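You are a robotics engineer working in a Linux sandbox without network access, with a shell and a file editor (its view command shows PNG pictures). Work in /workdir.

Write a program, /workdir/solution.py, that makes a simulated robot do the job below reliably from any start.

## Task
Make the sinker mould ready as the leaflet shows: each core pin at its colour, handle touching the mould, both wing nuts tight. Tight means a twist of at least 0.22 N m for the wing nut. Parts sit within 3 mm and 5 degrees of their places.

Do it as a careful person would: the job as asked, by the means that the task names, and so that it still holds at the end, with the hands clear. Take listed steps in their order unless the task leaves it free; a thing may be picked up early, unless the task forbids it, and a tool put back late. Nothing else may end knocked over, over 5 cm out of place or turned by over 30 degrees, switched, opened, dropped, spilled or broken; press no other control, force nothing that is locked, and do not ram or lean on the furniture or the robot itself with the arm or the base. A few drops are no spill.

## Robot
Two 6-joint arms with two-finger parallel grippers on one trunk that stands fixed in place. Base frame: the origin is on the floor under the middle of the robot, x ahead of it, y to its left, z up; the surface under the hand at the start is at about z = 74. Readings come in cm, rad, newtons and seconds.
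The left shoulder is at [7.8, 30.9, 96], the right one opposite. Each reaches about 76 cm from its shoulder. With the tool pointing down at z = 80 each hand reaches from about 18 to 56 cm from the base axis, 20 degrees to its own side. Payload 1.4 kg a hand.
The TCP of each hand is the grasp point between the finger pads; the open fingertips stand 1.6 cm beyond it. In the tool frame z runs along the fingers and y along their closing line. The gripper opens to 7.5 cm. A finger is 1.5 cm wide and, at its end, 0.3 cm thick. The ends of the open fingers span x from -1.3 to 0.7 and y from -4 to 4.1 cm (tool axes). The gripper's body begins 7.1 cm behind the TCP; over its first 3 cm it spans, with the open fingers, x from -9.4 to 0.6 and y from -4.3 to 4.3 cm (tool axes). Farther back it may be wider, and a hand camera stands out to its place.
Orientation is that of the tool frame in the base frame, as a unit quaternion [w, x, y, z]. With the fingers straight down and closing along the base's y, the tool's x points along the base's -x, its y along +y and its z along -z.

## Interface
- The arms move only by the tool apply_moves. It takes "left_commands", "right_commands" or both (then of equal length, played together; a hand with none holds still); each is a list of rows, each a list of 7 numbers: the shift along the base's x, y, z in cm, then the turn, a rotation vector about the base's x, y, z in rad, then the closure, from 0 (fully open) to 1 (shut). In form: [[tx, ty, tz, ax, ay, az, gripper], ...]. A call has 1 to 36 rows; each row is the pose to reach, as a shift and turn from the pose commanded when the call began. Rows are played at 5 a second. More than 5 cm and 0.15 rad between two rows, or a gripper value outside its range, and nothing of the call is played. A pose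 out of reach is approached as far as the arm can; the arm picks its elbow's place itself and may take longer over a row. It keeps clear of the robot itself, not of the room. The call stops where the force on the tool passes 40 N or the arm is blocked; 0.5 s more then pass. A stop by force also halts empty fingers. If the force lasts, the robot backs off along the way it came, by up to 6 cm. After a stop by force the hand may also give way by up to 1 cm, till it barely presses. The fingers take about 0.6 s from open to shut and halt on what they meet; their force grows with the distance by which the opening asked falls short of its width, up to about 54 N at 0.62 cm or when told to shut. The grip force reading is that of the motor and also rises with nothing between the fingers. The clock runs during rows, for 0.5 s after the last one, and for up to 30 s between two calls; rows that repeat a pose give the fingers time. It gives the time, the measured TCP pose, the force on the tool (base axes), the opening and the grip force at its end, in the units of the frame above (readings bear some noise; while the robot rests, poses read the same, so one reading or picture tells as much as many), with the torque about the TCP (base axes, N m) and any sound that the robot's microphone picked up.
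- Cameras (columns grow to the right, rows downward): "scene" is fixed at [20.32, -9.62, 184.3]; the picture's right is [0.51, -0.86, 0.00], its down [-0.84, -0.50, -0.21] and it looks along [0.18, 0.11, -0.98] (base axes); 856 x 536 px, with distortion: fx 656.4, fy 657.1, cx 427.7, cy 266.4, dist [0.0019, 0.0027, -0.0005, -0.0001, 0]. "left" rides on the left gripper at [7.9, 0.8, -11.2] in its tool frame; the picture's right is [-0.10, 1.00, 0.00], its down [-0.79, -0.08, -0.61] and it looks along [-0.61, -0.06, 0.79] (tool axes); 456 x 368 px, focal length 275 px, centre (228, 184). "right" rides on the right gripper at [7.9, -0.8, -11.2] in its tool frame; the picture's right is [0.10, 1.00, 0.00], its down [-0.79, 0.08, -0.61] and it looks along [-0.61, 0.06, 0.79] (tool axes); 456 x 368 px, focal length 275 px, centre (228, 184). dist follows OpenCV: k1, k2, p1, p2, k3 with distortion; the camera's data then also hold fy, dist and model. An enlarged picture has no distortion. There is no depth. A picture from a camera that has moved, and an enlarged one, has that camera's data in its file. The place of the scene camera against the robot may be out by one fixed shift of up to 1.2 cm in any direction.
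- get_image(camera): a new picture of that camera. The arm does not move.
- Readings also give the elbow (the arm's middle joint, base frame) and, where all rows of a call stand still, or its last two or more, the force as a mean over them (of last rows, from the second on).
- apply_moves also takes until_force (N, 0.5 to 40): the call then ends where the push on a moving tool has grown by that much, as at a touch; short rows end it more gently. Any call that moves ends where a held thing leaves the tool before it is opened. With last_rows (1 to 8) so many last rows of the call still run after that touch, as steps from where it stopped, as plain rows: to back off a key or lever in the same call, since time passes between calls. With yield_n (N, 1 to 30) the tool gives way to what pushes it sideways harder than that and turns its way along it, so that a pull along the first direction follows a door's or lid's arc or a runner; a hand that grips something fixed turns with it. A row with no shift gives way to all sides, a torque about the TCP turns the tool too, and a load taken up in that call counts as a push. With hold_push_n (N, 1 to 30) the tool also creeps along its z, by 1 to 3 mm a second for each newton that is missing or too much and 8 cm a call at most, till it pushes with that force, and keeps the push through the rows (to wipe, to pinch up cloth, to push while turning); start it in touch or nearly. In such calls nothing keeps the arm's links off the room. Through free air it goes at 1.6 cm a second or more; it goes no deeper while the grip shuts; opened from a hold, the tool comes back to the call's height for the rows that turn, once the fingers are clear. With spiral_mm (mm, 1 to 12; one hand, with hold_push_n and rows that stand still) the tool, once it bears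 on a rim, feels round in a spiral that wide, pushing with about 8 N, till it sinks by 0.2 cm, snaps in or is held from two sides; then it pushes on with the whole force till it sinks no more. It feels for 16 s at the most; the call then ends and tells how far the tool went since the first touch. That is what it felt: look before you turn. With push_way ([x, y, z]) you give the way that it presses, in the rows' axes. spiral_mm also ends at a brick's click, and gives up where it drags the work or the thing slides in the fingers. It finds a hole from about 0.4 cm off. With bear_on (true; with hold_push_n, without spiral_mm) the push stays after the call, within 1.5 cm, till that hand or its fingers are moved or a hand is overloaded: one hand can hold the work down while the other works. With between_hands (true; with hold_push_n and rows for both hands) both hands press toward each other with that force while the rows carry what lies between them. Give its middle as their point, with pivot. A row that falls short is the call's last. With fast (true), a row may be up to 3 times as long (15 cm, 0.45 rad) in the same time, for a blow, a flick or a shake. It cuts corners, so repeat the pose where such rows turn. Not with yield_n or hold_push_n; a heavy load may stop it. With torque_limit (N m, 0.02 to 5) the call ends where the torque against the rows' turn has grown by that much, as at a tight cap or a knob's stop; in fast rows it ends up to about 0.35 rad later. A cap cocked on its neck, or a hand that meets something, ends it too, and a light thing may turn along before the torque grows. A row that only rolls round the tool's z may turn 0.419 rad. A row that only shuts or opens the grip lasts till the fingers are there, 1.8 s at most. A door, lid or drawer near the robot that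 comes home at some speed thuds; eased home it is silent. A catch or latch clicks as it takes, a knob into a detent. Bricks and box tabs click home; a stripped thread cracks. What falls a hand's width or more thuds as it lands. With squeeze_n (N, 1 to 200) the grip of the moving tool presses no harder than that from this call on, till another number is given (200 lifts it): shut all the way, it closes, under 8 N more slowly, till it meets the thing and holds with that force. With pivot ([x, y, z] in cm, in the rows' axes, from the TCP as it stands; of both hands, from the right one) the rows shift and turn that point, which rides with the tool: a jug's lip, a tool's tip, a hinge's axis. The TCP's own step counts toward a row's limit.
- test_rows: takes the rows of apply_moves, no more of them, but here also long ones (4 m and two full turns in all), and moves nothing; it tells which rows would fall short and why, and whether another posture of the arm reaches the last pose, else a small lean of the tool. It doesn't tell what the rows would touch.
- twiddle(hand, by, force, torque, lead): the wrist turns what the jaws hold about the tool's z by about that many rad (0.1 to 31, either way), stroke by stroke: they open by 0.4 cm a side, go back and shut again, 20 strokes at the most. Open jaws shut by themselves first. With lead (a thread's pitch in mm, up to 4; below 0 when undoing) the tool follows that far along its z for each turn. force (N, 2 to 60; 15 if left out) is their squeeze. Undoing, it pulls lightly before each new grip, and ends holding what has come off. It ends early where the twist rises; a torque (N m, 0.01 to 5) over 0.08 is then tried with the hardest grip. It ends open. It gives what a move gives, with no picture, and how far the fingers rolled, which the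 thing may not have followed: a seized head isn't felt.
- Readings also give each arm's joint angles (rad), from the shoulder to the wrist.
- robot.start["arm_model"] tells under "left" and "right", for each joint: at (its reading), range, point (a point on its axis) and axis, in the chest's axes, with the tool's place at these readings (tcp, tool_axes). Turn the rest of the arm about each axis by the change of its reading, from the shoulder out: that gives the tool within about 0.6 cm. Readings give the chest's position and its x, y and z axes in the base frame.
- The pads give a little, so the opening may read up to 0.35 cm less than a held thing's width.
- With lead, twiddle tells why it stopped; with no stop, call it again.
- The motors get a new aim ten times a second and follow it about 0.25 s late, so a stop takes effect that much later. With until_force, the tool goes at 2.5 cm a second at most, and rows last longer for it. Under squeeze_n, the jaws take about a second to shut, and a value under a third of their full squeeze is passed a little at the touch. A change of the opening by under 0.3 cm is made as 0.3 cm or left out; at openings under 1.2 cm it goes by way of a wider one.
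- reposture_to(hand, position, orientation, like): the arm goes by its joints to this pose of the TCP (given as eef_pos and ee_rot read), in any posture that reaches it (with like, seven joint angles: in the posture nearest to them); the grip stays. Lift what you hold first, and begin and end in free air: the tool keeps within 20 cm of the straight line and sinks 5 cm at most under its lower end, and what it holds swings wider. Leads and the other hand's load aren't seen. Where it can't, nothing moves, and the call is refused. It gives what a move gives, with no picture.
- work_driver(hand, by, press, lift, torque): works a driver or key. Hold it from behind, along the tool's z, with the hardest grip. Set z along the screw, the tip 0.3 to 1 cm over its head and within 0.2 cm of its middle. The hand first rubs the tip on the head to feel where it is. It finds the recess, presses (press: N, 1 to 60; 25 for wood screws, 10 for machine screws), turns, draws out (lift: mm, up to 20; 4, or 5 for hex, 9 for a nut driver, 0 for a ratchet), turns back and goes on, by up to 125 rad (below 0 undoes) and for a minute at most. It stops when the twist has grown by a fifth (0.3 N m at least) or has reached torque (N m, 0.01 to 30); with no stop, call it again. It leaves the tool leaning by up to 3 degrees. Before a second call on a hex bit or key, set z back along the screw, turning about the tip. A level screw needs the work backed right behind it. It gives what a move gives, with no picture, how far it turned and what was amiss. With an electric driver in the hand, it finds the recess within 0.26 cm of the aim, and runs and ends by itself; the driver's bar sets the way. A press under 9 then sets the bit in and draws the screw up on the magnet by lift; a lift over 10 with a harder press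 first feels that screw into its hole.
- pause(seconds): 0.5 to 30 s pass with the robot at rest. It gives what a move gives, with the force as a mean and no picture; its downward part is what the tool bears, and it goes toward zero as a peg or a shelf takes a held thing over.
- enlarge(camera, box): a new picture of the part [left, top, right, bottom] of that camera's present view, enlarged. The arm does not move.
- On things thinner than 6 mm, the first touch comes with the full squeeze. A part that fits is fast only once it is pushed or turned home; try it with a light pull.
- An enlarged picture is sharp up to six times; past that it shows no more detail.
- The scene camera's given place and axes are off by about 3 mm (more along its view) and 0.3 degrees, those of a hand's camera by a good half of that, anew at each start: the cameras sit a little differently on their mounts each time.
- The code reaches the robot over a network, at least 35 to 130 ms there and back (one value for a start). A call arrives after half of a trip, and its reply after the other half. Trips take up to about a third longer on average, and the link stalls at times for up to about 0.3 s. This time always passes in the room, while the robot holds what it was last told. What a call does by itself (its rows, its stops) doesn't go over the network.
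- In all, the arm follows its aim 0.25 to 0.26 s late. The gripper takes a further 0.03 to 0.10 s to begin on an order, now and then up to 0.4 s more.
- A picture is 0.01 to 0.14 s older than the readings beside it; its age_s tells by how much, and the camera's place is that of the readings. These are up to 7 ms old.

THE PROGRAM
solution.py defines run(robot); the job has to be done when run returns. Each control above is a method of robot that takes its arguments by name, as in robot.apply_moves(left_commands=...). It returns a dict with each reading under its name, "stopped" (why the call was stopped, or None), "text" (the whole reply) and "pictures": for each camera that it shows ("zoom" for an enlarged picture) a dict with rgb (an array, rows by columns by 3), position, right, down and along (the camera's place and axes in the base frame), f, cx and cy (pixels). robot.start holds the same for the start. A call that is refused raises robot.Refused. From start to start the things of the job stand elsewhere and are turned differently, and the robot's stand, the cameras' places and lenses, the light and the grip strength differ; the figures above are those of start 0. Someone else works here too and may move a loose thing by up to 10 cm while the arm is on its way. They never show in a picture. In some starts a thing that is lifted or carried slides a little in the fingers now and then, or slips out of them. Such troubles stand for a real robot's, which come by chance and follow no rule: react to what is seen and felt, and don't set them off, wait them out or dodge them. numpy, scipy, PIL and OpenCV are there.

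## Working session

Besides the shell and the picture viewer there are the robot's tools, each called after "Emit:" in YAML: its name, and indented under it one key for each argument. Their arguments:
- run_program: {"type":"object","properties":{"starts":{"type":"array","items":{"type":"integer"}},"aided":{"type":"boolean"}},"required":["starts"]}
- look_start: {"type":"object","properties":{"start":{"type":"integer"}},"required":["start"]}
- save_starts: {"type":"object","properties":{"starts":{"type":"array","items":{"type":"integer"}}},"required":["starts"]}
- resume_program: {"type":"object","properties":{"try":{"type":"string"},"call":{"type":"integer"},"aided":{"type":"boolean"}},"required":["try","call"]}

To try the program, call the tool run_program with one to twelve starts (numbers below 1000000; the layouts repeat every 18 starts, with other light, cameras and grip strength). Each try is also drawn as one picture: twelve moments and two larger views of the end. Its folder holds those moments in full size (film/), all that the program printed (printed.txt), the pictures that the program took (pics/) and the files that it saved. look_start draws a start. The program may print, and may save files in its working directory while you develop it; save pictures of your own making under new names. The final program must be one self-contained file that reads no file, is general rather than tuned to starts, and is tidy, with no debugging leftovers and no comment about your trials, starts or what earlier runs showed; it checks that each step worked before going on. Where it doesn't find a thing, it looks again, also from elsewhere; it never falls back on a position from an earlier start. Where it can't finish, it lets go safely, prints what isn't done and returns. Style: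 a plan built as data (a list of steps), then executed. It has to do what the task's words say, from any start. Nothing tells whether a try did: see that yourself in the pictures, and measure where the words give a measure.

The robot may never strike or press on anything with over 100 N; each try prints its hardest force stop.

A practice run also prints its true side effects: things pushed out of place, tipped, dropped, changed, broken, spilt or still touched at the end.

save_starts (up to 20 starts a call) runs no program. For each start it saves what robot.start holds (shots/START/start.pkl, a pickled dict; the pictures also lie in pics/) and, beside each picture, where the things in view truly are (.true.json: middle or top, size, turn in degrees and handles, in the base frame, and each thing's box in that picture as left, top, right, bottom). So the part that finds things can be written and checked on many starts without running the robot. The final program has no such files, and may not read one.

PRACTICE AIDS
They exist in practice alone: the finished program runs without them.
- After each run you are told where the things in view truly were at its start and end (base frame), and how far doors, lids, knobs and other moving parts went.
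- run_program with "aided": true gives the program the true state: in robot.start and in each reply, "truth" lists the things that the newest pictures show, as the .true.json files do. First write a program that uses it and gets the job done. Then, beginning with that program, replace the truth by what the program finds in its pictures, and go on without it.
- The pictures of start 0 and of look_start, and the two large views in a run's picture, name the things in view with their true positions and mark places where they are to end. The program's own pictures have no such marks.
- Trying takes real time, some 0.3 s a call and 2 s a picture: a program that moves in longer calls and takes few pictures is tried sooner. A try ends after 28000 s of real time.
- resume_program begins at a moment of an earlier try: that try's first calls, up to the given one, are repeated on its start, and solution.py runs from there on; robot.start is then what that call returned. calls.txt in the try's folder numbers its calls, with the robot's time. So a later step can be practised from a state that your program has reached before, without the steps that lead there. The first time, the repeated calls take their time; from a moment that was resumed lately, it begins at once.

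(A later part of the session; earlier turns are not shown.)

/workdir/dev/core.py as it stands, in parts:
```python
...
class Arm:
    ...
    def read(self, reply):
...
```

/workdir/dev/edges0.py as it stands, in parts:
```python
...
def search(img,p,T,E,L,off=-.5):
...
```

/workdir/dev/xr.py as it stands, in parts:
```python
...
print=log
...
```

View /tmp/m.png

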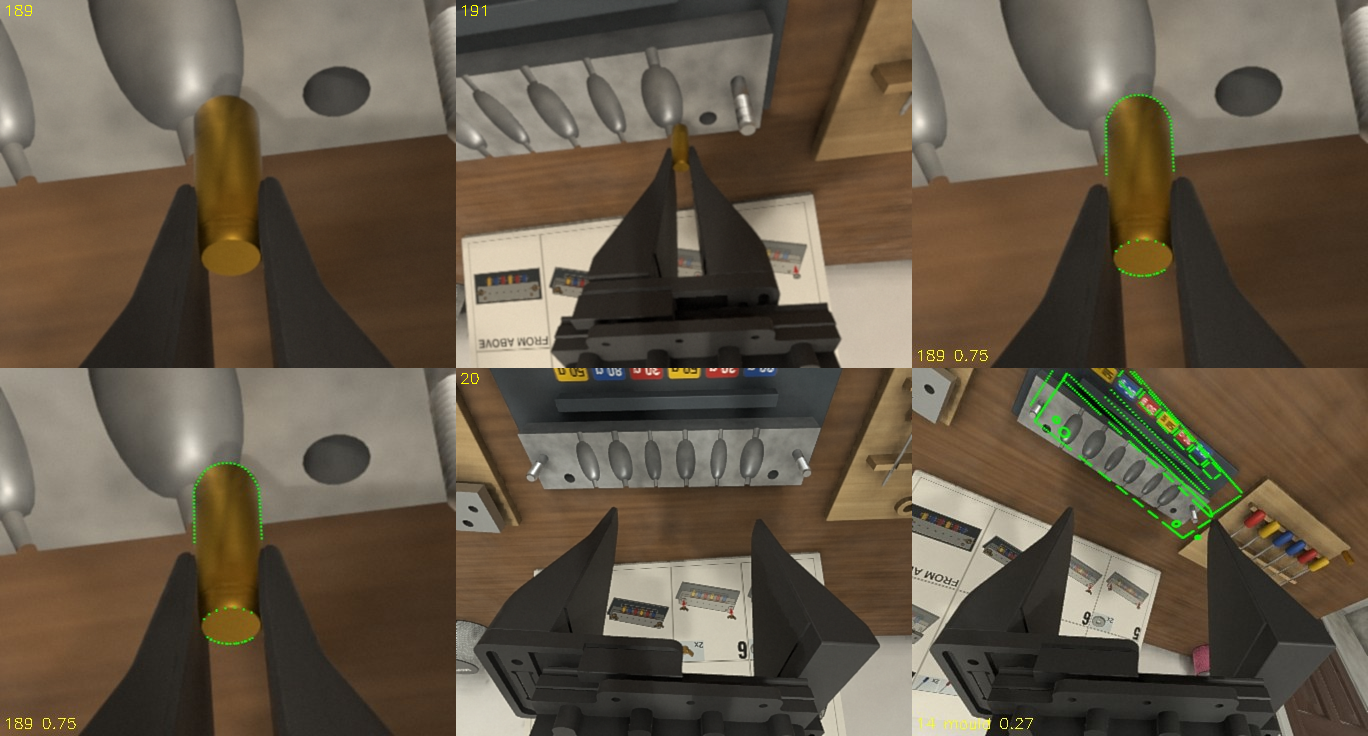

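```bash
cd /workdir/dev; cat > st.py <<'E'
import sys,re,numpy as np
for run in sys.argv[1:]:
    import glob
    L=open(glob.glob(f'/workdir/runs/{run}*')[0]+'/log.txt').read().split('\n')
    for name in('mould','pin board','clamp board'):
        R=[(int(l[1:].split()[0]),float(m[2]),int(m[3])) for l in L for m in [re.search(r'fix '+name+r' (\w+) q ([\d.]+) n (\d+)',l)] if m]
        q=np.array([r[1] for r in R]);print(run,name,len(R),np.histogram(q,[0,.4,.55,.65,.75,.8,.85,.9,1.01])[0],[r for r in R if r[1]<.8][:28])
E
./r st.py 025 026_start1; ./L 026_start1 150 99999 '  (fix|sight)|> pick|CHECKP|align' | cut -c1-170
```

```text
025 mould 274 [  4  11   5  18  16  12  18 190] [(14, 0.26, 196), (14, 0.43, 301), (26, 0.77, 394), (647, 0.59, 179), (650, 0.34, 107), (758, 0.7, 256), (764, 0.58, 174), (767, 0.34, 104), (874, 0.7, 254), (880, 0.59, 177), (883, 0.32, 155), (968, 0.56, 57), (974, 0.5, 71), (986, 0.72, 50), (992, 0.73, 51), (1022, 0.73, 249), (1026, 0.69, 305), (1045, 0.71, 271), (1080, 0.7, 231), (1089, 0.69, 253), (1124, 0.42, 54), (1135, 0.44, 51), (1139, 0.41, 50), (1148, 0.42, 57), (1183, 0.66, 183), (1192, 0.71, 195), (1221, 0.41, 54), (1250, 0.69, 60)]
025 pin board 113 [ 1  0  0  1  4  2 14 91] [(49, 0.39, 204), (550, 0.76, 288), (553, 0.73, 272), (560, 0.76, 279), (650, 0.76, 39), (1878, 0.79, 233)]
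025 clamp board 59 [ 0  0  0  0  0  0  1 58] []
026_start1 mould 224 [  2   6   4  12   7   7  26 160] [(14, 0.7, 469), (14, 0.29, 199), (14, 0.64, 460), (14, 0.26, 169), (611, 0.79, 226), (743, 0.78, 72), (758, 0.69, 218), (761, 0.41, 192), (767, 0.51, 93), (771, 0.76, 194), (774, 0.73, 74), (784, 0.6, 73), (907, 0.46, 218), (910, 0.73, 228), (922, 0.73, 54), (929, 0.75, 53), (932, 0.53, 67), (1042, 0.74, 274), (1089, 0.66, 64), (1141, 0.74, 315), (1148, 0.69, 257), (1162, 0.64, 239), (1171, 0.77, 294), (1202, 0.46, 72), (1214, 0.64, 89), (1230, 0.72, 144), (1252, 0.48, 68), (1277, 0.75, 257)]
026_start1 pin board 86 [ 1  0  0  1  0  7  5 72] [(53, 0.31, 165), (1079, 0.73, 405)]
026_start1 clamp board 69 [ 1  0  0  0  1  1  0 66] [(24, 0.12, 18), (1312, 0.79, 49)]
[165 112s] < touched sunk 0.26 [-9.45  0.4   1.4 ] z-axis [-0.    0.05  1.  ] F [0.1 0.3 4.7] [([-9.46, 0.37, 1.4], 2, 229)] 
[195 129s] < engage [-9.75  1.51  0.24] z-axis [0.01 0.02 1.  ] F [-7.   0.9  1.5] [([-9.84, 1.47, 0.2], 1, 228)] 
[201 131s] < miss dowel [-0.01 -0.01 -0.11][-1.4 -0.3 -0.2] [([-9.84, 1.57, -0.2], 0, 229)] 
[201 131s] < plan_route dowel [58.4 40.4 76.6] tilt 1 yaw -84 left cost 1.2 lean 24 w 1.0 open 3.4 rel 2.4 goal lean 0 goal lean 25 stop None 
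[215 137s] < pick w 0.87 held [ 0.31 -0.01  1.8 ] vs plan [-0.12 -0.01 -0.05  0.   -0.   -0.  ] 
[252 156s] < engage [9.8  1.61 0.54] z-axis [0.01 0.01 1.  ] F [-5.4  3.5  1.6] [([9.76, 1.53, 0.6], 1, 120)] 
[258 158s] < miss dowel [ 0.   -0.   -0.03][-1.   0.8 -0.6] [([9.77, 1.63, -0.2], 0, 121)] 
[258 158s] < plan_route blue pin [47.  36.9 76.9] tilt 91 yaw -84 left cost 0.9 lean 8 w 1.4 open 3.8 rel 2.8 goal lean 0 goal lean 9 stop None 
[272 165s] < pick w 1.4 held [-1.2  -0.01  1.32] vs plan [ 0.05 -0.01 -0.11 -0.   -0.01 -0.  ] 
[314 188s] < miss blue pin [0.   0.02 0.  ][-0.4 -0.2  0.1] [([-7.49, -1.27, 0.0], 0, 0)] 
[314 189s] < plan_route red pin [48.1 26.3 76.9] tilt 91 yaw -84 left cost 1.0 lean 8 w 1.4 open 3.8 rel 2.8 goal lean 0 goal lean 9 stop None 
[334 197s] < pick w 1.36 held [-1.32  0.    1.52] vs plan [-0.08  0.    0.08 -0.   -0.   -0.  ] 
[388 229s] < miss red pin [-0.02 -0.01  0.  ][-1.   0.2 -0.2] [([-4.59, -1.22, 0.0], 0, 0)] 
[388 229s] < plan_route yellow pin [46.3 44.1 76.9] tilt 91 yaw -83 left cost 0.9 lean 8 w 1.4 open 3.8 rel 2.8 goal lean 0 goal lean 9 stop None 
[410 239s] < pick w 1.36 held [-1.28 -0.    1.53] vs plan [-0.03 -0.    0.1  -0.    0.01 -0.01] 
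[436 257s] < miss yellow pin [-0.01 -0.01  0.  ][-0.9 -0.7 -0.1] [([-1.49, -1.27, 0.0], 0, 0)] 
[436 258s] < plan_route red pin [46.6 40.5 76.9] tilt 92 yaw -84 left cost 1.0 lean 8 w 1.4 open 3.8 rel 2.8 goal lean 0 goal lean 10 stop None 
[458 268s] < pick w 1.36 held [-1.21  0.    1.55] vs plan [ 0.04  0.    0.1  -0.    0.01 -0.01] 
[498 293s] < miss red pin [ 0.   -0.01  0.  ][-1.3 -0.   0. ] [([1.52, -1.23, 0.0], 0, 0)] 
[498 294s] < plan_route blue pin [47.3 33.4 76.8] tilt 90 yaw -84 left cost 1.0 lean 8 w 1.4 open 3.8 rel 2.8 goal lean 0 goal lean 8 stop None 
[514 301s] < pick w 1.36 held [-1.35 -0.01  1.45] vs plan [-0.1  -0.01  0.04 -0.   -0.   -0.  ] 
[564 332s] < miss blue pin [-0.    0.02  0.  ][-0.6  0.1 -0.2] [([4.42, -1.18, 0.0], 0, 0)] 
[564 332s] < plan_route yellow pin [47.7 29.9 76.9] tilt 91 yaw -84 left cost 1.1 lean 16 w 1.4 open 3.8 rel 2.8 goal lean 0 goal lean 17 stop None 
[586 343s] < pick w 1.36 held [-1.13 -0.01  1.68] vs plan [-0.03 -0.01  0.03 -0.   -0.01  0.01] 
[607 359s] < miss yellow pin [ 0.02 -0.02  0.  ][-1.   0.1 -0. ] [([7.52, -1.23, 0.0], 0, 1)] 
[609 360s] < miss dowel None [([-9.84, 1.57, -0.2], 0, 229)] 
[612 362s] < miss dowel [ 0.07 -0.02 -0.06][-1.6  1.  -0.3] [([-9.84, 1.57, -0.2], 0, 229)] 
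[613 362s] < miss dowel [ 0.02 -0.04 -0.02][-0.7  1.1 -0.6] [([9.77, 1.63, -0.2], 0, 121)] 
[614 362s] < miss blue pin [ 0.07 -0.01  0.05][-0.9  0.1 -0.2] [([-7.49, -1.27, 0.0], 0, 0)] 
[615 363s] < miss red pin [ 0.03 -0.    0.03][-0.7  1.3 -0.5] [([-4.59, -1.22, 0.0], 0, 0)] 
[616 363s] < miss yellow pin [ 0.03 -0.02  0.04][-0.2 -1.7 -0.1] [([-1.48, -1.17, 0.0], 0, 0)] 
[617 363s] < miss red pin [ 0.02 -0.02  0.03][-0.2  2.4 -0.1] [([1.52, -1.23, 0.0], 0, 0)] 
[618 364s] < miss blue pin [ 0.01 -0.01  0.02][-0.   1.1 -0.4] [([4.42, -1.18, 0.0], 0, 0)] 
[619 364s] < miss yellow pin [ 0.01 -0.03  0.04][-0.3  0.1  0. ] [([7.52, -1.23, 0.0], 0, 1)] 
[619 364s] < plan_route top [ 58.3 -24.7  76.9] tilt 0 yaw -94 right cost 4.2 lean 25 w 5.7 open 7.5 rel 7.1 goal lean 0 goal lean 25 stop None 
[637 375s] < pick w 5.7 held [0.14 0.12 1.56] vs plan [-0.14  0.02 -0.06  0.   -0.02  0.02] 
[674 405s] < touched sunk 0.31 [ 0.14 -0.63  3.27] z-axis [0.02 0.01 1.  ] F [-12.4  -9.8  -1.7] [([-0.07, -0.5, 3.4], 3, 2)] 
[702 425s] < engage [ 0.15 -0.08  2.59] z-axis [0.   0.01 1.  ] F [-1.4 -0.4 -1.8] [([0.03, -0.1, 3.4], 0, 0)] 
[707 436s] < sink [ 0.1  -0.07  0.52] z-axis [0.   0.01 1.  ] F [-8.1 -6.7 -0.3] [([-0.07, -0.1, 1.4], 0, 0)] 
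[719 444s] < press [([-0.06, 0.0, 1.0], 7, 0)] 
[720 445s] < miss top GONE [([-0.06, 0.0, 1.0], 7, 0)] 
[722 446s] < miss top [ 0.02 -0.01  0.31][-7.   0.3  0.1] [([-0.06, 0.0, 1.0], 7, 0)] 
[724 449s] < miss top [-0.02 -0.01  0.31][-6.3  0.3 -0. ] [([-0.06, 0.0, 1.0], 7, 0)] 
[726 451s] < miss top [ 0.01 -0.02  0.29][-7.4  0.4  0.2] [([-0.06, 0.0, 1.0], 7, 0)] 
[734 457s] < press [([-0.06, 0.0, 1.0], 7, 0)] 
[735 457s] < mend True 
[735 457s] < miss top None [([-0.06, 0.0, 1.0], 7, 0)] 
[737 459s] < miss top [-0.   -0.01  0.28][-7.1  0.4  0.1] [([-0.06, 0.0, 1.0], 7, 0)] 
[739 460s] < miss top [-0.01 -0.    0.29][-6.6  0.1 -0.1] [([-0.06, 0.0, 1.0], 7, 0)] 
[741 461s] < miss top [ 0.   -0.02  0.29][-7.4  0.4  0.3] [([-0.06, 0.0, 1.0], 7, 0)] 
[749 467s] < press [([-0.06, 0.0, 1.0], 7, 0)] 
[750 468s] < mend True 
[750 468s] < miss top None [([-0.06, 0.0, 1.0], 7, 0)] 
[752 469s] < miss top [ 0.   -0.01  0.28][-7.1  0.3  0.1] [([-0.06, 0.0, 1.0], 7, 0)] 
[754 470s] < miss top [-0.01 -0.01  0.28][-6.5  0.3 -0. ] [([-0.06, 0.0, 1.0], 7, 0)] 
[756 471s] < miss top [-0.   -0.02  0.27][-7.4  0.5  0.3] [([-0.06, 0.0, 1.0], 7, 0)] 
[762 479s] recognise [50.22  6.83 77.  ] -> ('top', array([50.32,  6.84, 77.97]), 7, -88) cpu 4.5
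[762 479s] top on the mould: not as it should be: top on the mould
[766 481s] < recover None 
[768 482s] < miss dowel None [([-9.84, 1.47, -0.2], 0, 235)] 
[772 485s] < miss dowel None [([-9.84, 1.47, -0.2], 0, 235)] 
[775 487s] < miss dowel None [([-9.84, 1.47, -0.2], 0, 235)] 
[778 489s] < miss dowel None [([-9.84, 1.47, -0.2], 0, 235)] 
[779 489s] < miss dowel None [([9.76, 1.53, -0.2], 0, 123)] 
[782 490s] < miss dowel None [([9.76, 1.53, -0.2], 0, 123)] 
[785 492s] < miss dowel None [([9.76, 1.53, -0.2], 0, 123)] 
[788 494s] < miss dowel None [([9.76, 1.53, -0.2], 0, 123)] 
[789 494s] < miss blue pin None [([-7.49, -1.27, 0.0], 0, 0)] 
[792 496s] < miss blue pin [0.   0.01 0.  ][-1.3 -0.5  0.1] [([-7.49, -1.27, 0.0], 0, 0)] 
[793 496s] < miss red pin [-0.   -0.04 -0.  ][-1.1 -0.3 -0.6] [([-4.59, -1.22, 0.0], 0, 0)] 
[794 496s] < miss yellow pin [-0.   -0.02 -0.  ][-0.9  1.2 -0.3] [([-1.59, -1.27, 0.0], 0, 0)] 
[795 497s] < miss red pin [-0.01 -0.05 -0.01][-0.6 -0.5 -0.1] [([1.42, -1.22, 0.0], 0, 0)] 
[796 497s] < miss blue pin [-0. -0. -0.][-0.4 -0.2 -0. ] [([4.42, -1.18, 0.0], 0, 0)] 
[797 497s] < miss yellow pin [ 0.   -0.01  0.  ][0.2 0.2 0.6] [([7.42, -1.23, 0.0], 0, 1)] 
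[797 497s] < plan_route top [50.3  6.8 78. ] tilt 7 yaw -88 left cost 1.9 lean 25 w 5.6 open 7.5 rel 7.0 goal lean 0 goal lean 24 stop None 
[809 504s] < pick w 5.58 held [ 0.6  -0.03  1.75] vs plan [ 0.12 -0.03 -0.07  0.01 -0.04 -0.02] 
[825 520s] < touched sunk 0.08 [0.1  0.01 3.3 ] z-axis [-0.    0.01  1.  ] F [-0.9  0.7  0.9] [([0.23, -0.1, 4.0], 0, 0)] 
[836 533s] < touched sunk -0.01 [0.34 0.01 3.3 ] z-axis [-0.01  0.02  1.  ] F [-5.2  2.2  0.3] [([0.43, -0.11, 4.0], 0, 0)] 
[853 552s] < engage [ 0.02 -0.06  2.11] z-axis [0.01 0.02 1.  ] F [-4.   1.8 -3.3] [([0.03, -0.1, 2.8], 1, 0)] 
[856 559s] < sink [ 0.06 -0.15  0.6 ] z-axis [0.   0.01 1.  ] F [-5.1  1.7  0.2] [([0.03, -0.1, 1.4], 0, 0)] 
[868 567s] < press [([0.04, -0.0, 1.0], 7, 0)] 
[869 567s] < miss top [ 0.04 -0.04  0.28][-7.  -0.1 -0.1] [([0.04, -0.0, 1.0], 7, 0)] 
[871 569s] < miss top [ 0.02 -0.02  0.24][-7.  -0.2 -0.1] [([0.04, -0.0, 1.0], 7, 0)] 
[873 570s] < miss top [ 0.02 -0.02  0.3 ][-7.  -0.1 -0.1] [([0.04, -0.0, 1.0], 7, 0)] 
[875 571s] < miss top [ 0.04 -0.02  0.3 ][-6.5 -0.2  0.1] [([0.04, -0.0, 1.0], 7, 0)] 
[883 577s] < press [([0.04, -0.0, 1.0], 7, 0)] 
[884 578s] < mend True 
[884 578s] < miss top [ 0.04 -0.05  0.29][-6.9 -0.1 -0.1] [([0.04, -0.0, 1.0], 7, 0)] 
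[886 579s] < miss top [ 0.02 -0.02  0.26][-7.  -0.2 -0.1] [([0.04, -0.0, 1.0], 7, 0)] 
[888 580s] < miss top [ 0.02 -0.02  0.3 ][-7.  -0.1 -0.1] [([0.04, -0.0, 1.0], 7, 0)] 
[890 581s] < miss top [ 0.04 -0.02  0.31][-6.4 -0.1  0.1] [([0.04, -0.0, 1.0], 7, 0)] 
[898 588s] < press [([0.04, -0.0, 1.0], 7, 0)] 
[899 588s] < mend True 
[899 588s] < miss top [ 0.05 -0.05  0.31][-6.9 -0.  -0.1] [([0.04, -0.0, 1.0], 7, 0)] 
[901 589s] < miss top [ 0.03 -0.02  0.27][-6.9 -0.2 -0.1] [([0.04, -0.0, 1.0], 7, 0)] 
[903 590s] < miss top [ 0.02 -0.02  0.29][-6.9 -0.1 -0.1] [([0.04, -0.0, 1.0], 7, 0)] 
[905 592s] < miss top [ 0.04 -0.03  0.32][-6.4 -0.1  0.1] [([0.04, -0.0, 1.0], 7, 0)] 
[911 598s] recognise [50.24  6.86 77.  ] -> ('top', array([50.25,  6.81, 78.05]), 7, -88) cpu 4.4
[911 598s] top on the mould: not as it should be: top on the mould
[915 601s] < recover None 
[917 601s] < miss dowel None [([-9.84, 1.47, -0.2], 0, 237)] 
[920 603s] < miss dowel None [([-9.84, 1.47, -0.2], 0, 237)] 
[923 604s] < miss dowel None [([-9.84, 1.47, -0.2], 0, 237)] 
[926 606s] < miss dowel None [([-9.84, 1.47, -0.2], 0, 237)] 
[927 606s] < miss dowel None [([9.76, 1.53, -0.2], 0, 124)] 
[930 608s] < miss dowel None [([9.76, 1.53, -0.2], 0, 124)] 
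[933 610s] < miss dowel None [([9.76, 1.53, -0.2], 0, 124)] 
[936 612s] < miss dowel None [([9.76, 1.53, -0.2], 0, 124)] 
[937 612s] < miss blue pin None [([-7.49, -1.27, 0.0], 0, 0)] 
[940 614s] < miss blue pin [0.02 0.   0.01][-1.  -0.2 -0.1] [([-7.49, -1.27, 0.0], 0, 0)] 
[941 614s] < miss red pin [ 0.03 -0.09  0.02][-1.2 -0.2 -0.6] [([-4.49, -1.32, 0.0], 0, 0)] 
[942 614s] < miss yellow pin [ 0.02 -0.08  0.02][-0.8  1.1 -0.4] [([-1.49, -1.27, 0.0], 0, 0)] 
[943 614s] < miss red pin [ 0.02 -0.1   0.02][-0.9 -0.5 -0.6] [([1.51, -1.33, 0.0], 0, 0)] 
[944 615s] < miss blue pin [ 0.01 -0.03  0.02][-0.3  0.  -0.1] [([4.52, -1.18, 0.0], 0, 0)] 
[945 615s] < miss yellow pin [ 0.01 -0.06  0.02][-0.   0.3  0. ] [([7.52, -1.23, 0.0], 0, 0)] 
[945 615s] < plan_route top [50.3  6.8 78. ] tilt 7 yaw -88 left cost 1.8 lean 25 w 5.6 open 7.5 rel 7.0 goal lean 0 goal lean 24 stop None 
[956 622s] < pick w 5.58 held [ 0.51 -0.    1.72] vs plan [ 0.03 -0.   -0.1  -0.01  0.01 -0.  ] 
[973 639s] < touched sunk 0.03 [0.06 0.09 3.3 ] z-axis [-0.    0.01  1.  ] F [-4.2  1.4  1.1] [([0.14, -0.0, 4.0], 0, 0)] 
[1000 658s] < engage [-0.02 -0.09  2.25] z-axis [0.01 0.02 1.  ] F [ 1.7 -0.5 -1.5] [([0.03, -0.1, 3.0], 1, 0)] 
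[1004 666s] < sink [-0.04 -0.11 -0.09] z-axis [-0.    0.01  1.  ] F [-2.6 -0.6 -1.1] [([0.03, -0.1, 0.7], 0, 0)] 
[1016 675s] < press [([0.03, -0.1, 0.7], 0, 0)] 
[1017 675s] < miss top [ 0.02 -0.06 -0.04][-0.1 -0.1 -0.1] [([0.03, -0.1, 0.7], 0, 0)] 
[1018 675s] < miss dowel None [([-9.84, 1.57, -0.2], 1, 237)] 
[1021 677s] < miss dowel [0. 0. 0.][0. 0. 0.] [([-9.84, 1.57, -0.2], 1, 237)] 
[1022 677s] < miss dowel [0. 0. 0.][0. 0. 0.] [([9.76, 1.53, -0.2], 1, 124)] 
[1023 677s] < miss blue pin [ 0.05 -0.15  0.03][-0.6 -1.2 -0.2] [([-7.49, -1.37, 0.0], 0, 0)] 
[1026 679s] < miss blue pin [-0.03  0.01 -0.01][-1.4 -0.4  0.1] [([-7.49, -1.37, 0.0], 0, 0)] 
[1027 679s] < miss red pin [-0.01  0.01 -0.  ][-1.3 -0.1 -0.5] [([-4.49, -1.32, 0.0], 0, 0)] 
[1028 679s] < miss yellow pin [-0.02  0.01 -0.02][-1.7 -0.4 -0.8] [([-1.49, -1.27, 0.0], 0, 0)] 
[1029 680s] < miss red pin [-0.01  0.02 -0.01][-1.2 -0.4 -0.6] [([1.51, -1.33, 0.0], 0, 0)] 
[1030 680s] < miss blue pin [-0.01  0.02 -0.01][-0.6  0.  -0.4] [([4.52, -1.28, 0.0], 0, 0)] 
[1031 680s] < miss yellow pin [-0.    0.04 -0.01][-0.3  0.3 -0.8] [([7.51, -1.33, 0.0], 0, 0)] 
[1032 681s] < miss top [ 0.   -0.03 -0.01][-0.1 -0.1 -0. ] [([0.03, -0.1, 0.7], 0, 0)] 
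[1032 681s] < plan_route washer [ 50.1 -14.1  76.1] tilt 0 yaw -94 left cost 2.9 lean 36 w 2.2 open 4.6 rel 3.6 goal lean 0 goal lean 36 stop None 
[1035 683s] X pick Trouble('the washer is not where it was')
[1035 683s] left washer on its stud: the washer is not where it was
[1039 685s] < recover None 
[1040 685s] < miss top None [([0.03, -0.1, 0.7], 0, 0)] 
[1042 686s] < miss top [ 0.03 -0.04 -0.07][ 0.1 -0.1 -0.1] [([0.03, -0.1, 0.7], 0, 0)] 
[1042 686s] < plan_route washer [ 49.7 -19.1  76.1] tilt 0 yaw -94 right cost 3.8 lean 46 w 2.2 open 4.6 rel 3.6 goal lean 0 goal lean 46 stop None 
[1067 700s] < pick w 2.14 held [0.12 0.   1.1 ] vs plan [-0.07  0.   -0.08  0.    0.01 -0.01] 
[1090 723s] < engage [-11.24  -0.74   2.65] z-axis [-0.02  0.01  1.  ] F [-2.2 -2.4  3.2] [([-11.38, -0.7, 2.6], 2, 210)] 
[1096 727s] < miss washer GONE [([-11.38, -0.7, 1.6], 0, 210)] 
[1100 731s] < miss washer [-0.04  0.02  0.08][-3.5  0.8 -0.4] [([-11.38, -0.7, 1.6], 0, 210)] 
[1100 731s] < miss top [-0.04 -0.04 -0.02][ 0.   0.1 -0. ] [([0.03, -0.1, 0.7], 0, 0)] 
[1101 732s] < miss top [-0.03 -0.05 -0.01][ 0.  0. -0.] [([0.03, -0.1, 0.7], 0, 0)] 
[1116 743s] recognise [ 68.05 -17.33  73.95] -> None cpu 0.3
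[1122 747s] recognise [ 49.52 -13.97  75.11] -> ('washer', array([ 50.12, -14.11,  76.1 ]), 3, -2) cpu 0.4
[1122 747s] < plan_route washer [ 50.1 -14.1  76.1] tilt 3 yaw -2 right cost 0.8 lean 8 w 2.2 open 4.6 rel 3.6 goal lean 0 goal lean 11 stop None 
[1138 756s] < pick w 2.14 held [0.07 0.   1.16] vs plan [ 0.04  0.    0.08  0.01  0.02 -0.01] 
[1163 778s] < engage [11.51 -0.6   2.45] z-axis [-0.01  0.02  1.  ] F [-0.5 -1.   1.7] [([11.43, -0.6, 2.4], 4, 192)] 
[1169 781s] < miss washer [0.01 0.01 0.05][-5.5 -1.3  1.3] [([11.43, -0.6, 1.6], 0, 192)] 
[1172 783s] < miss washer [0.06 0.04 0.14][-5.3 -2.7  1.5] [([11.43, -0.6, 1.6], 0, 192)] 
[1175 784s] < miss washer [0.02 0.03 0.07][2.6 1.2 0.8] [([11.43, -0.6, 1.6], 0, 192)] 
[1175 784s] < miss top None [([0.03, -0.1, 0.7], 0, 0)] 
[1177 786s] < miss top [ 0.02 -0.02 -0.11][0.1 0.4 0.1] [([0.03, -0.1, 0.7], 0, 0)] 
[1179 786s] < miss washer GONE [([-11.38, -0.7, 1.6], 0, 210)] 
[1183 790s] < miss washer [-0.04  0.02  0.08][-3.3  0.9 -1.4] [([-11.38, -0.7, 1.6], 0, 210)] 
[1183 790s] < plan_route nut [ 36.2 -23.7  74.5] tilt 2 yaw 168 left cost 4.2 lean 36 w 1.7 open 4.1 rel 3.1 goal lean 0 goal lean 38 stop None 
[1199 798s] < pick w 1.55 held [ 0.62 -0.01  1.69] vs plan [ 0.01 -0.01 -0.03 -0.01 -0.01  0.01] 
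[1231 826s] < engage [-11.34  -0.43   2.6 ] z-axis [0.01 0.01 1.  ] F [-2.8  0.4  2.4] [([-11.48, -0.7, 3.6], 0, 106)] 
[1238 829s] < miss nut [0. 0. 0.][0. 0. 0.] [([-11.48, -0.7, 3.5], 0, 106)] 
[1239 830s] < miss washer [ 0.02 -0.    0.1 ][-7.7  2.5  0.6] [([-11.38, -0.7, 1.6], 0, 210)] 
[1242 831s] < miss washer [ 0.12 -0.02  0.04][-1.  -5.2 -0.2] [([-11.38, -0.7, 1.6], 0, 210)] 
[1245 832s] < miss washer [0.03 0.02 0.19][-1.5 -0.   0.4] [([-11.38, -0.7, 1.6], 0, 210)] 
[1247 833s] < miss washer None [([11.43, -0.6, 1.6], 0, 192)] 
[1250 834s] < miss washer GONE [([11.43, -0.6, 1.6], 0, 192)] 
[1253 838s] < miss washer [-0.01  0.    0.04][ 2.9 -1.  -1.5] [([11.43, -0.6, 1.6], 0, 192)] 
[1253 855s] < plan_route nut [ 46.5 -39.6  74.9] tilt 128 yaw -7 right cost 5.1 lean 12 w 4.1 open 6.5 rel 5.5 goal lean 0 goal lean 26 stop [31.73 17.53 74.83] cpu 17
[1266 865s]   ! apply_moves stopped in row 7 (right hand): the held thing left the tool; the commanded pose is now the measured one
[1266 865s] X pick Stopped('stopped in row 7 (right hand): the held thing left the tool; the commanded pose is now the measured one')
[1266 865s] right nut on its stud: stopped in row 7 (right hand): the held thing left the tool; the commanded pose is now the measured one
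[1270 867s] < recover None 
[1272 868s] < miss washer None [([11.43, -0.6, 1.6], 0, 192)] 
[1275 870s] < miss washer [0.05 0.03 0.04][-5.4 -2.4 -0.2] [([11.43, -0.6, 1.6], 0, 192)] 
[1278 871s] < miss washer [-0.01  0.01  0.13][-4.2 -3.8  0.4] [([11.43, -0.6, 1.6], 0, 192)] 
[1281 873s] < miss washer [-0.01  0.    0.02][ 2.1 -1.4 -0.5] [([11.43, -0.6, 1.6], 0, 192)] 
[1295 884s] recognise [ 47.3  -38.75  73.95] -> ('nut', array([ 46.55, -38.44,  74.54]), 1, -25) cpu 3.5
[1295 885s] < plan_route nut [ 46.6 -38.4  74.5] tilt 1 yaw -25 right cost 2.6 lean 16 w 4.1 open 6.5 rel 5.5 goal lean 0 goal lean 16 stop None 
[1313 894s] < pick w 3.97 held [ 0.4  -0.04  2.1 ] vs plan [ 0.05 -0.04  0.04  0.02 -0.01 -0.07] 
[1338 916s] < engage [11.42 -0.47  2.42] z-axis [-0.01  0.01  1.  ] F [1.7 0.9 4.2] [([11.33, -0.6, 3.5], 0, 29)] 
[1345 919s] < miss nut [0. 0. 0.][0. 0. 0.] [([11.33, -0.6, 3.5], 0, 29)] 
[1346 920s] < miss washer [0.06 0.04 0.07][-7.3 -3.8  4.2] [([11.43, -0.6, 1.6], 0, 192)] 
[1349 921s] < miss washer [0.06 0.03 0.03][-6.4 -3.2  1.4] [([11.43, -0.6, 1.6], 0, 192)] 
[1352 923s] < miss washer [0.04 0.05 0.11][-1.2 -5.2 -0.9] [([11.43, -0.6, 1.6], 0, 192)] 
[1355 924s] < miss washer [0.02 0.01 0.15][-6.9  0.6 -1. ] [([11.43, -0.6, 1.6], 0, 192)] 
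[1355 924s] < mend False 
[1355 924s] < mend False 
[1357 925s] < miss washer None [([-11.38, -0.7, 1.6], 0, 210)] 
[1361 928s] < miss washer [-0.06  0.03  0.3 ][-0.3 -0.1 -0.4] [([-11.38, -0.7, 1.6], 0, 210)] 
[1364 929s] < miss washer [0.08 0.03 0.27][-1.3 -0.1 -0.1] [([-11.38, -0.7, 1.6], 0, 210)] 
[1367 931s] < miss washer GONE [([-11.38, -0.7, 1.6], 0, 210)] 
[1367 931s] < mend False 
[1367 931s] < mend False 
[1369 932s] < miss nut [0. 0. 0.][0. 0. 0.] [([-11.48, -0.7, 3.5], 0, 106)] 
[1381 938s] < take_hub left 162 deg lean 16 w 1.55 z 2.55 yaw 105 [([-11.48, -0.7, 3.5], 0, 106)] 
[1381 938s] Traceback (most recent call last):
  File "solution.py", line 2199, in run
    try:_run(robot)
        ~~~~^^^^^^^
  File "solution.py", line 2145, in run
    job.carry_out(plan)
    ~~~~~~~~~~~~~^^^^^^
  File "solution.py", line 2208, in carry_out
    _co(s,plan);save(s,'end');nut=s.done['left nut tight'];W=max((Wrench(a,nut.T[:3,3],s.obstacles(nut)) for a in s.arms.values()),key=Wrench.worth)
    ~~~^^^^^^^^
  File "solution.py", line 2110, in carry_out
    step.method(self, step)
    ~~~~~~~~~~~^^^^^^^^^^^^
  File "solution.py", line 2183, in g
    return f(s,step)
  File "solution.py", line 2000, in tighten
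    self.screw_down(nut, self.mould.T @ step.seat)
    ~~~~~~~~~~~~~~~^^^^^^^^^^^^^^^^^^^^^^^^^^^^^^^
  File "solution.py", line 1918, in screw_down
    limited = limited + 1 if self.turn_nut(arm, nut, angle, 0.14 if height > 0.1 else 0.07) else 0
                             ~~~~~~~~~~~~~^^^^^^^^^^^^^^^^^^^^^^^^^^^^^^^^^^^^^^^^^^^^^^^^^
  File "solution.py", line 2158, in g
    try:r=f(s,*a,**k)
          ~^^^^^^^^^^
  File "solution.py", line 1899, in turn_nut
    arm.follow([arm.joints_for(axis @ turn @ inv(axis) @ start) for turn in turns], free=False, torque_limit=TWIST)
    ~~~~~~~~~~^^^^^^^^^^^^^^^^^^^^^^^^^^^^^^^^^^^^^^^^^^^^^^^^^^^^^^^^^^^^^^^^^^^^^^^^^^^^^^^^^^^^^^^^^^^^^^^^^^^^^
  File "solution.py", line 754, in follow
    self.play(aims + [aims[-1]] * 2 + [self.holding(last)], **options)
    ~~~~~~~~~^^^^^^^^^^^^^^^^^^^^^^^^^^^^^^^^^^^^^^^^^^^^^^^^^^^^^^^^^
  File "solution.py", line 741, in play
    reply = self.read(self.robot.apply_moves(**{self.hand + '_commands': rows}, fast=not options, **options))
                      ~~~~~~~~~~~~~~~~~~~~~~^^^^^^^^^^^^^^^^^^^^^^^^^^^^^^^^^^^^^^^^^^^^^^^^^^^^^^^^^^^^^^^^
  File "<string>", line 10, in g
           ~~~~~~~~~~~~^^
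Refused: row 1 steps farther than a row can; nothing moved
```

```bash
cd /workdir/dev; cat p40_shapes.py; cat ../shots/0/pics/000_scene.true.json | head -c 2500
```

```text
# ---------------------------------------------------------------- the things (cm)
# Boards and mould: x along the length to the robot's right, y away from the robot, z up.

TABLE, BOARD, BLOCK = 74.0, 1.2, 3.0
GROOVES = (np.arange(6) - 2.5) * 3.0
HOLES = {side: vec(-9.8 * s, 1.6, 0) for side, s in SIDE.items()}
STUDS = {side: vec(-11.4 * s, -0.6, 0) for side, s in SIDE.items()}
STUD_TOP, TOP_THICK, WASHER_THICK = 3.3, 1.4, 0.4
SHAFTS = {'red': 0.115, 'yellow': 0.16, 'blue': 0.21}
ORANGE = vec(0.7, -0.2, -0.7, 0, 0)


def label_place(i):
    return vec(GROOVES[i], -6.8, -2.18)


def make_mould():
    """The origin is the middle of the block's upper face."""
    solids = [box((-12.8, 12.8), (-2.8, 2.8), (-2.2, 0)), box((-14, 14), (-7.8, 3.4), (-BLOCK, -2.2)),
              box((-8.97, 8.97), (-5.19, -4.21), (-2.2, -0.83))]
    marks = line((-13.7, -7.75, -2.33), (13.7, -7.75, -2.33), [EZ], weight=0.3)
    marks += line((-12.7, -2.8, -2.18), (12.7, -2.8, -2.18), [-EY], weight=0.3)
    for y in (-5.19, -4.21):
        marks += line((-8.9, y, -0.83), (8.9, y, -0.83), [EZ], weight=0.3, step=0.45)
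    for side, s in (('left', -1), ('right', 1)):
        solids.append(turned([(0, 0.4), (STUD_TOP - 0.2, 0.4), (STUD_TOP, 0.29)], STUDS[side], n=16))
        marks += line((12.8 * s, -2.8, 0), (12.8 * s, 2.8, 0), [EZ, s * EX], -s * EX, BRIGHT, step=0.2)
        marks += line((12.8 * s, -2.8, -0.1), (12.8 * s, -2.8, -2.1), [-EY, s * EX])
        marks += line((14 * s, -7.4, -2.33), (14 * s, 2.9, -2.33), [EZ], weight=0.3)
        marks += ring(HOLES[side], 0.516, DARK, n=24) + ring(STUDS[side] + STUD_TOP * EZ, 0.29, weight=0.5, n=16)
        for a, b in zip([-12.8, *(GROOVES + 0.5)], [*(GROOVES - 0.5), 12.8]):
            marks += line((a, 2.8 * s, 0), (b, 2.8 * s, 0), [EZ, s * EY], -s * EY, BRIGHT, step=0.25)
        for i in range(6):
            at = label_place(i)
            marks += line(at + (1.28 * s, -0.5, 0), at + (1.28 * s, 0.5, 0), [EZ], -s * EX, COLOUR, step=0.2)
            marks += line(at + (-1, 0.745 * s, 0), at + (1, 0.745 * s, 0), [EZ], -s * EY, COLOUR, step=0.25)
    return Shape(solids, marks)


def make_top():
    """The origin is the middle of the lower face."""
    h, marks = TOP_THICK, line((-12.8, -2.8, 0), (12.8, -2.8, 0), [-EY], weight=0.5)
    for side, s in (('left', -1), ('right', 1)):
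        marks += line((12.8 * s, -2.8, h), (12.8 * s, 2.8, h), [EZ, s * EX], step=0.2)
        marks += line((12.8 * s, -2.8, 0), (12.8 * s, 2.8, 0), [s * EX], weight=0.5)
        marks += line((-12.8, 2.8 * s, h), (12.8, 2.8 * s, h), [EZ, s * EY])
        marks += line((12.8 * s, -2.8, 0.1), (12.8 * s, -2.8, h - 0.1), [-EY, s * EX], step=0.2)
        marks += ring(HOLES[side] + h * EZ, 0.537) + ring(STUDS[side] + h * EZ, 0.467)
        marks += line((9 * s, -2.8, 0.68), (9 * s, -2.8, 1.1), [-EY], -s * EX, ORANGE, step=0.1)
        marks += line((-8.8, -2.8, 0.89 + 0.31 * s), (8.8, -2.8, 0.89 + 0.31 * s), [-EY], -s * EZ, ORANGE)
    for x in GROOVES:
        marks += ring(vec(x, 0, h), 0.67, weight=0.5)
    return Shape([box((-12.8, 12.8), (-2.8, 2.8), (0, h))], marks)


def make_board(x, y, free):
    """A board whose edges show up to y = free."""
    marks = []
    for s in (-1, 1):
        marks += line((x * s, -y, 1.12), (x * s, free, 1.12), [EZ], -s * EX, BRIGHT, step=0.3)
        if s * y <= free:
            marks += line((-x, y * s, 1.12), (x, y * s, 1.12), [EZ], -s * EY, BRIGHT, step=0.4)
    return [box((-x, x), (-y, y), (0, BOARD))], marks


SLOTS = [frame(((i - 2.5) * 3.6, -2.9, 2.85), turn_between(EZ, EY)) for i in range(6)]
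HOLDERS = [vec(x, 7.2, BOARD) for x in (-4, 4)]
WASHER_PEGS = [vec(x, -4.5, 2.1) for x in (-10, -5)]
TOP_REST = frame((0, 4.5, 2.2))


def make_pin_board():
    solids, marks = make_board(12, 9.5, 9.5)
    for y0, y1, z, slot in ((0.9, 1.5, 3.0, 0.3), (-5.72, -5.12, 2.5, 0.85)):
        for i in range(7):
            a, b = max(-10.8, (i - 3.5) * 3.6 + slot), min(10.8, (i - 2.5) * 3.6 - slot)
            solids.append(box((a, b), (y0, y1), (BOARD, z)))
            marks += line((a, y0, z), (b, y0, z), [EZ], weight=0.5) + line((a, y1, z), (b, y1, z), [EZ], weight=0.5)
    for at in HOLDERS:
        solids.append(turned([(0, 1.1), (0.78, 1.1)], at, n=16))
        marks += ring(at + 0.78 * EZ, 1.09, weight=0.5) + ring(at + 0.78 * EZ, 0.555)
    return Shape(solids, marks)


def make_clamp_board():
    solids, marks = make_board(13.5, 8.5, 3)
    solids += [turned([(BOARD, 0.35), (top, 0.35)], vec(x, -4.5, 0), n=8) for x, top in ((-10, 2.4), (-5, 2.4), (2, 1.95), (9.5, 1.95))]
    solids += [box((x - 0.5, x + 0.5), (1.0, 8.0), (BOARD, 2.2)) for x in (-6, 6)]
    return Shape(solids, marks)


def make_pin(r):
    """The origin is the handle's shoulder, and z runs along the shaft."""
    return Shape([turned([(-3.1, 0.47), (-2.8, 0.72), (-0.2, 0.72), (0, 0.52)], look=COLOUR, n=24),
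                  turned([(0, r), (6.0, r), (6.3, 0.7 * r)], look=GREY, n=12)])


def make_nut():
    """The origin is the middle of the lower face, and x runs along the wings."""
    wing = [(0.7, 0.25), (1.14, 0.25), (1.96, 1.04), (2.06, 1.27), (1.95, 1.72), (1.76, 1.9), (1.53, 1.88), (0.7, 1.1)]
    hub = turned([(0, 0.8), (0.04, 0.83), (1.04, 0.83), (1.08, 0.8)], look=BRASS)
    wings = [Solid([(s * x, y, z) for x, z in wing for y in (-0.16, 0.16)], BRASS) for s in (-1, 1)]
    return Shape([hub] + wings, ring(1.08 * EZ, 0.43, n=24) + ring(0 * EZ, 0.46, n=24, normal=-EZ))


FINGER = np.array([(1.6, -0.62, 0.275), (-1.14, -2.65, 0.75), (-5.5, -4.7, 2.5), (-7.1, -5.6, 2.6)])  # z, back edge, thickness
FINGER_FRONT = 0.61


@functools.lru_cache(64)
def make_gripper(width):
    """Fingers and body in the tool frame."""
    solids = [box((-9.4, 0.6), (-6.5, 6.5), (-13, -6.4))]
    for s in (-1, 1):
        cuts = [[(x, s * (width / 2 + y), z) for x in (back, FINGER_FRONT) for y in (0, thick)] for z, back, thick in FINGER]
        solids += [Solid(cuts[0] + cuts[1], DARK), Solid(cuts[1] + cuts[2], DARK), Solid(cuts[2] + cuts[3])]
    return Shape(solids)


@functools.lru_cache(64)
def gripper_skin(width):
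    """Points all over the hand, its camera and wrist, each with the extra room that it wants."""
    points = []
    for z in np.r_[np.arange(1.6, -1.2, -0.25), np.arange(-1.5, -7, -0.6)]:
        back, thick = (np.interp(-z, -FINGER[:, 0], FINGER[:, i]) for i in (1, 2))
        for x in np.linspace(back, FINGER_FRONT, int((FINGER_FRONT - back) / (0.25 if z > -1.2 else 0.6)) + 2):
            points += [(x, s * (width / 2 + y), z, 0) for s in (-1, 1) for y in (0, thick)]
    for xs, ys, zs in (((-9.4, 0.6), (-5.5, 5.5), (-10, -7.1)), ((6.6, 9.2), (-2, 2), (-12.7, -9.9)), ((-9, 0), (-4, 4), (-26, -14))):
        points += [(x, y, z, 0.5) for x in np.linspace(*xs, 6) for y in np.linspace(*ys, 6) for z in zs]
    return np.array(points)


MOULD, TOP, PIN_BOARD, CLAMP_BOARD, NUT = make_mould(), make_top(), make_pin_board(), make_clamp_board(), make_nut()
PINS = {colour: make_pin(r) for colour, r in SHAFTS.items()}
DOWEL = Shape([turned([(-1.4, 0.41), (-1.17, 0.5), (1.17, 0.5), (1.4, 0.41)], look=BRASS)],
              ring(1.4 * EZ, 0.41, weight=0.7) + ring(-1.4 * EZ, 0.41, weight=0.7, normal=-EZ))
WASHER = Shape([turned([(-0.2, 1.04), (-0.14, 1.1), (0.14, 1.1), (0.2, 1.04)], look=ANY)],
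               [row for s in (-1, 1) for r, n in ((0.44, 20), (1.04, 48)) for row in ring(0.2 * s * EZ, r, weight=20 / n, n=n, normal=s * EZ)])
{"time_s": 0.0, "things": [{"name": "sinker mould", "centre": [46.7, -4.0, 77.1], "size": [28.0, 11.4, 6.3], "yaw": -92.0, "tilt": 0, "foot_top_z": [74.0, 80.3], "box": [386, 186, 517, 299]}, {"name": "blue core pin", "centre": [48.0, 27.7, 76.8], "size": [1.5, 9.4, 1.5], "yaw": -90.0, "tilt": 0, "foot_top_z": [76.0, 77.5], "box": [300, 132, 333, 179]}, {"name": "red core pin", "centre": [48.0, 31.3, 76.8], "size": [1.5, 9.4, 1.5], "yaw": -90.0, "tilt": 0, "foot_top_z": [76.0, 77.5], "box": [282, 123, 315, 169]}, {"name": "yellow core pin", "centre": [48.0, 34.9, 76.8], "size": [1.5, 9.4, 1.5], "yaw": -90.0, "tilt": 0, "foot_top_z": [76.0, 77.5], "box": [264, 113, 298, 159]}, {"name": "red core pin", "centre": [47.9, 16.9, 76.8], "size": [1.5, 9.4, 1.5], "yaw": -90.0, "tilt": 0, "foot_top_z": [76.0, 77.5], "box": [353, 163, 386, 210]}, {"name": "blue core pin", "centre": [48.0, 24.1, 76.8], "size": [1.5, 9.4, 1.5], "yaw": -90.0, "tilt": 0, "foot_top_z": [76.0, 77.5], "box": [318, 143, 350, 190]}, {"name": "yellow core pin", "centre": [47.9, 20.5, 76.8], "size": [1.5, 9.4, 1.5], "yaw": -90.0, "tilt": 0, "foot_top_z": [76.0, 77.5], "box": [336, 152, 368, 199]}, {"name": "brass dowel", "centre": [56.5, 29.9, 76.6], "size": [1.0, 1.0, 2.8], "yaw": 90.0, "tilt": 0, "foot_top_z": [75.2, 78.0], "box": [329, 105, 336, 115]}, {"name": "brass dowel", "centre": [41.0, 37.7, 76.6], "size": [1.0, 1.0, 2.8], "yaw": 139.0, "tilt": 0, "foot_top_z": [75.2, 78.0], "box": [242, 156, 252, 166]}, {"name": "mould top", "centre": [52.0, -36.5, 76.9], "size": [25.6, 5.6, 1.4], "yaw": -98.0, "tilt": 0, "foot_top_z": [76.2, 77.6], "box": [596, 261, 739, 385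]}, {"name": "thick washer", "centre": [44.4, -25.3, 76.1], "size": [2.3, 2.3, 0.4], "yaw": 82.0, "tilt": 0, "foot_top_z": [75.9, 76.3]}, {"name": "thick washer", "centre": [43.7, -30.3, 76.1], "size": [2.3, 2.3, 0.4], "yaw": 82.0, "tilt": 0, "foot_top_z": [75.9, 76.3], "box": [596, 340, 611, 355]}, {"name": "wing nut", "centre": [37.1, -37.2, 74.8], "size": [4.1, 1.7, 1.9], "yaw": 77.0, "tilt": 90, "foot_top_z": [73.6, 76.1], "box": [609, 397, 630, 417]}, {"name": "wing nut", "centre": [43.2, -47.1, 76.2], "size": [4.1, 1.7, 1.9], "yaw": 52.0, "tilt": 0, "foot_top_z": [75.2, 77.1], "box": [688, 391, 704, 416]}, {"name": "clamp board", "centre": [47.5, -35.9, 75.2], "size": [27.0, 17.0, 2.4], "yaw": -98.0, "tilt": 0, "foot_top_z": [74.0, 76.4], "box": [591, 257, 740, 439]}, {"name": "pin board", "centre": [49.3, 25.9, 75.5], "siz
```

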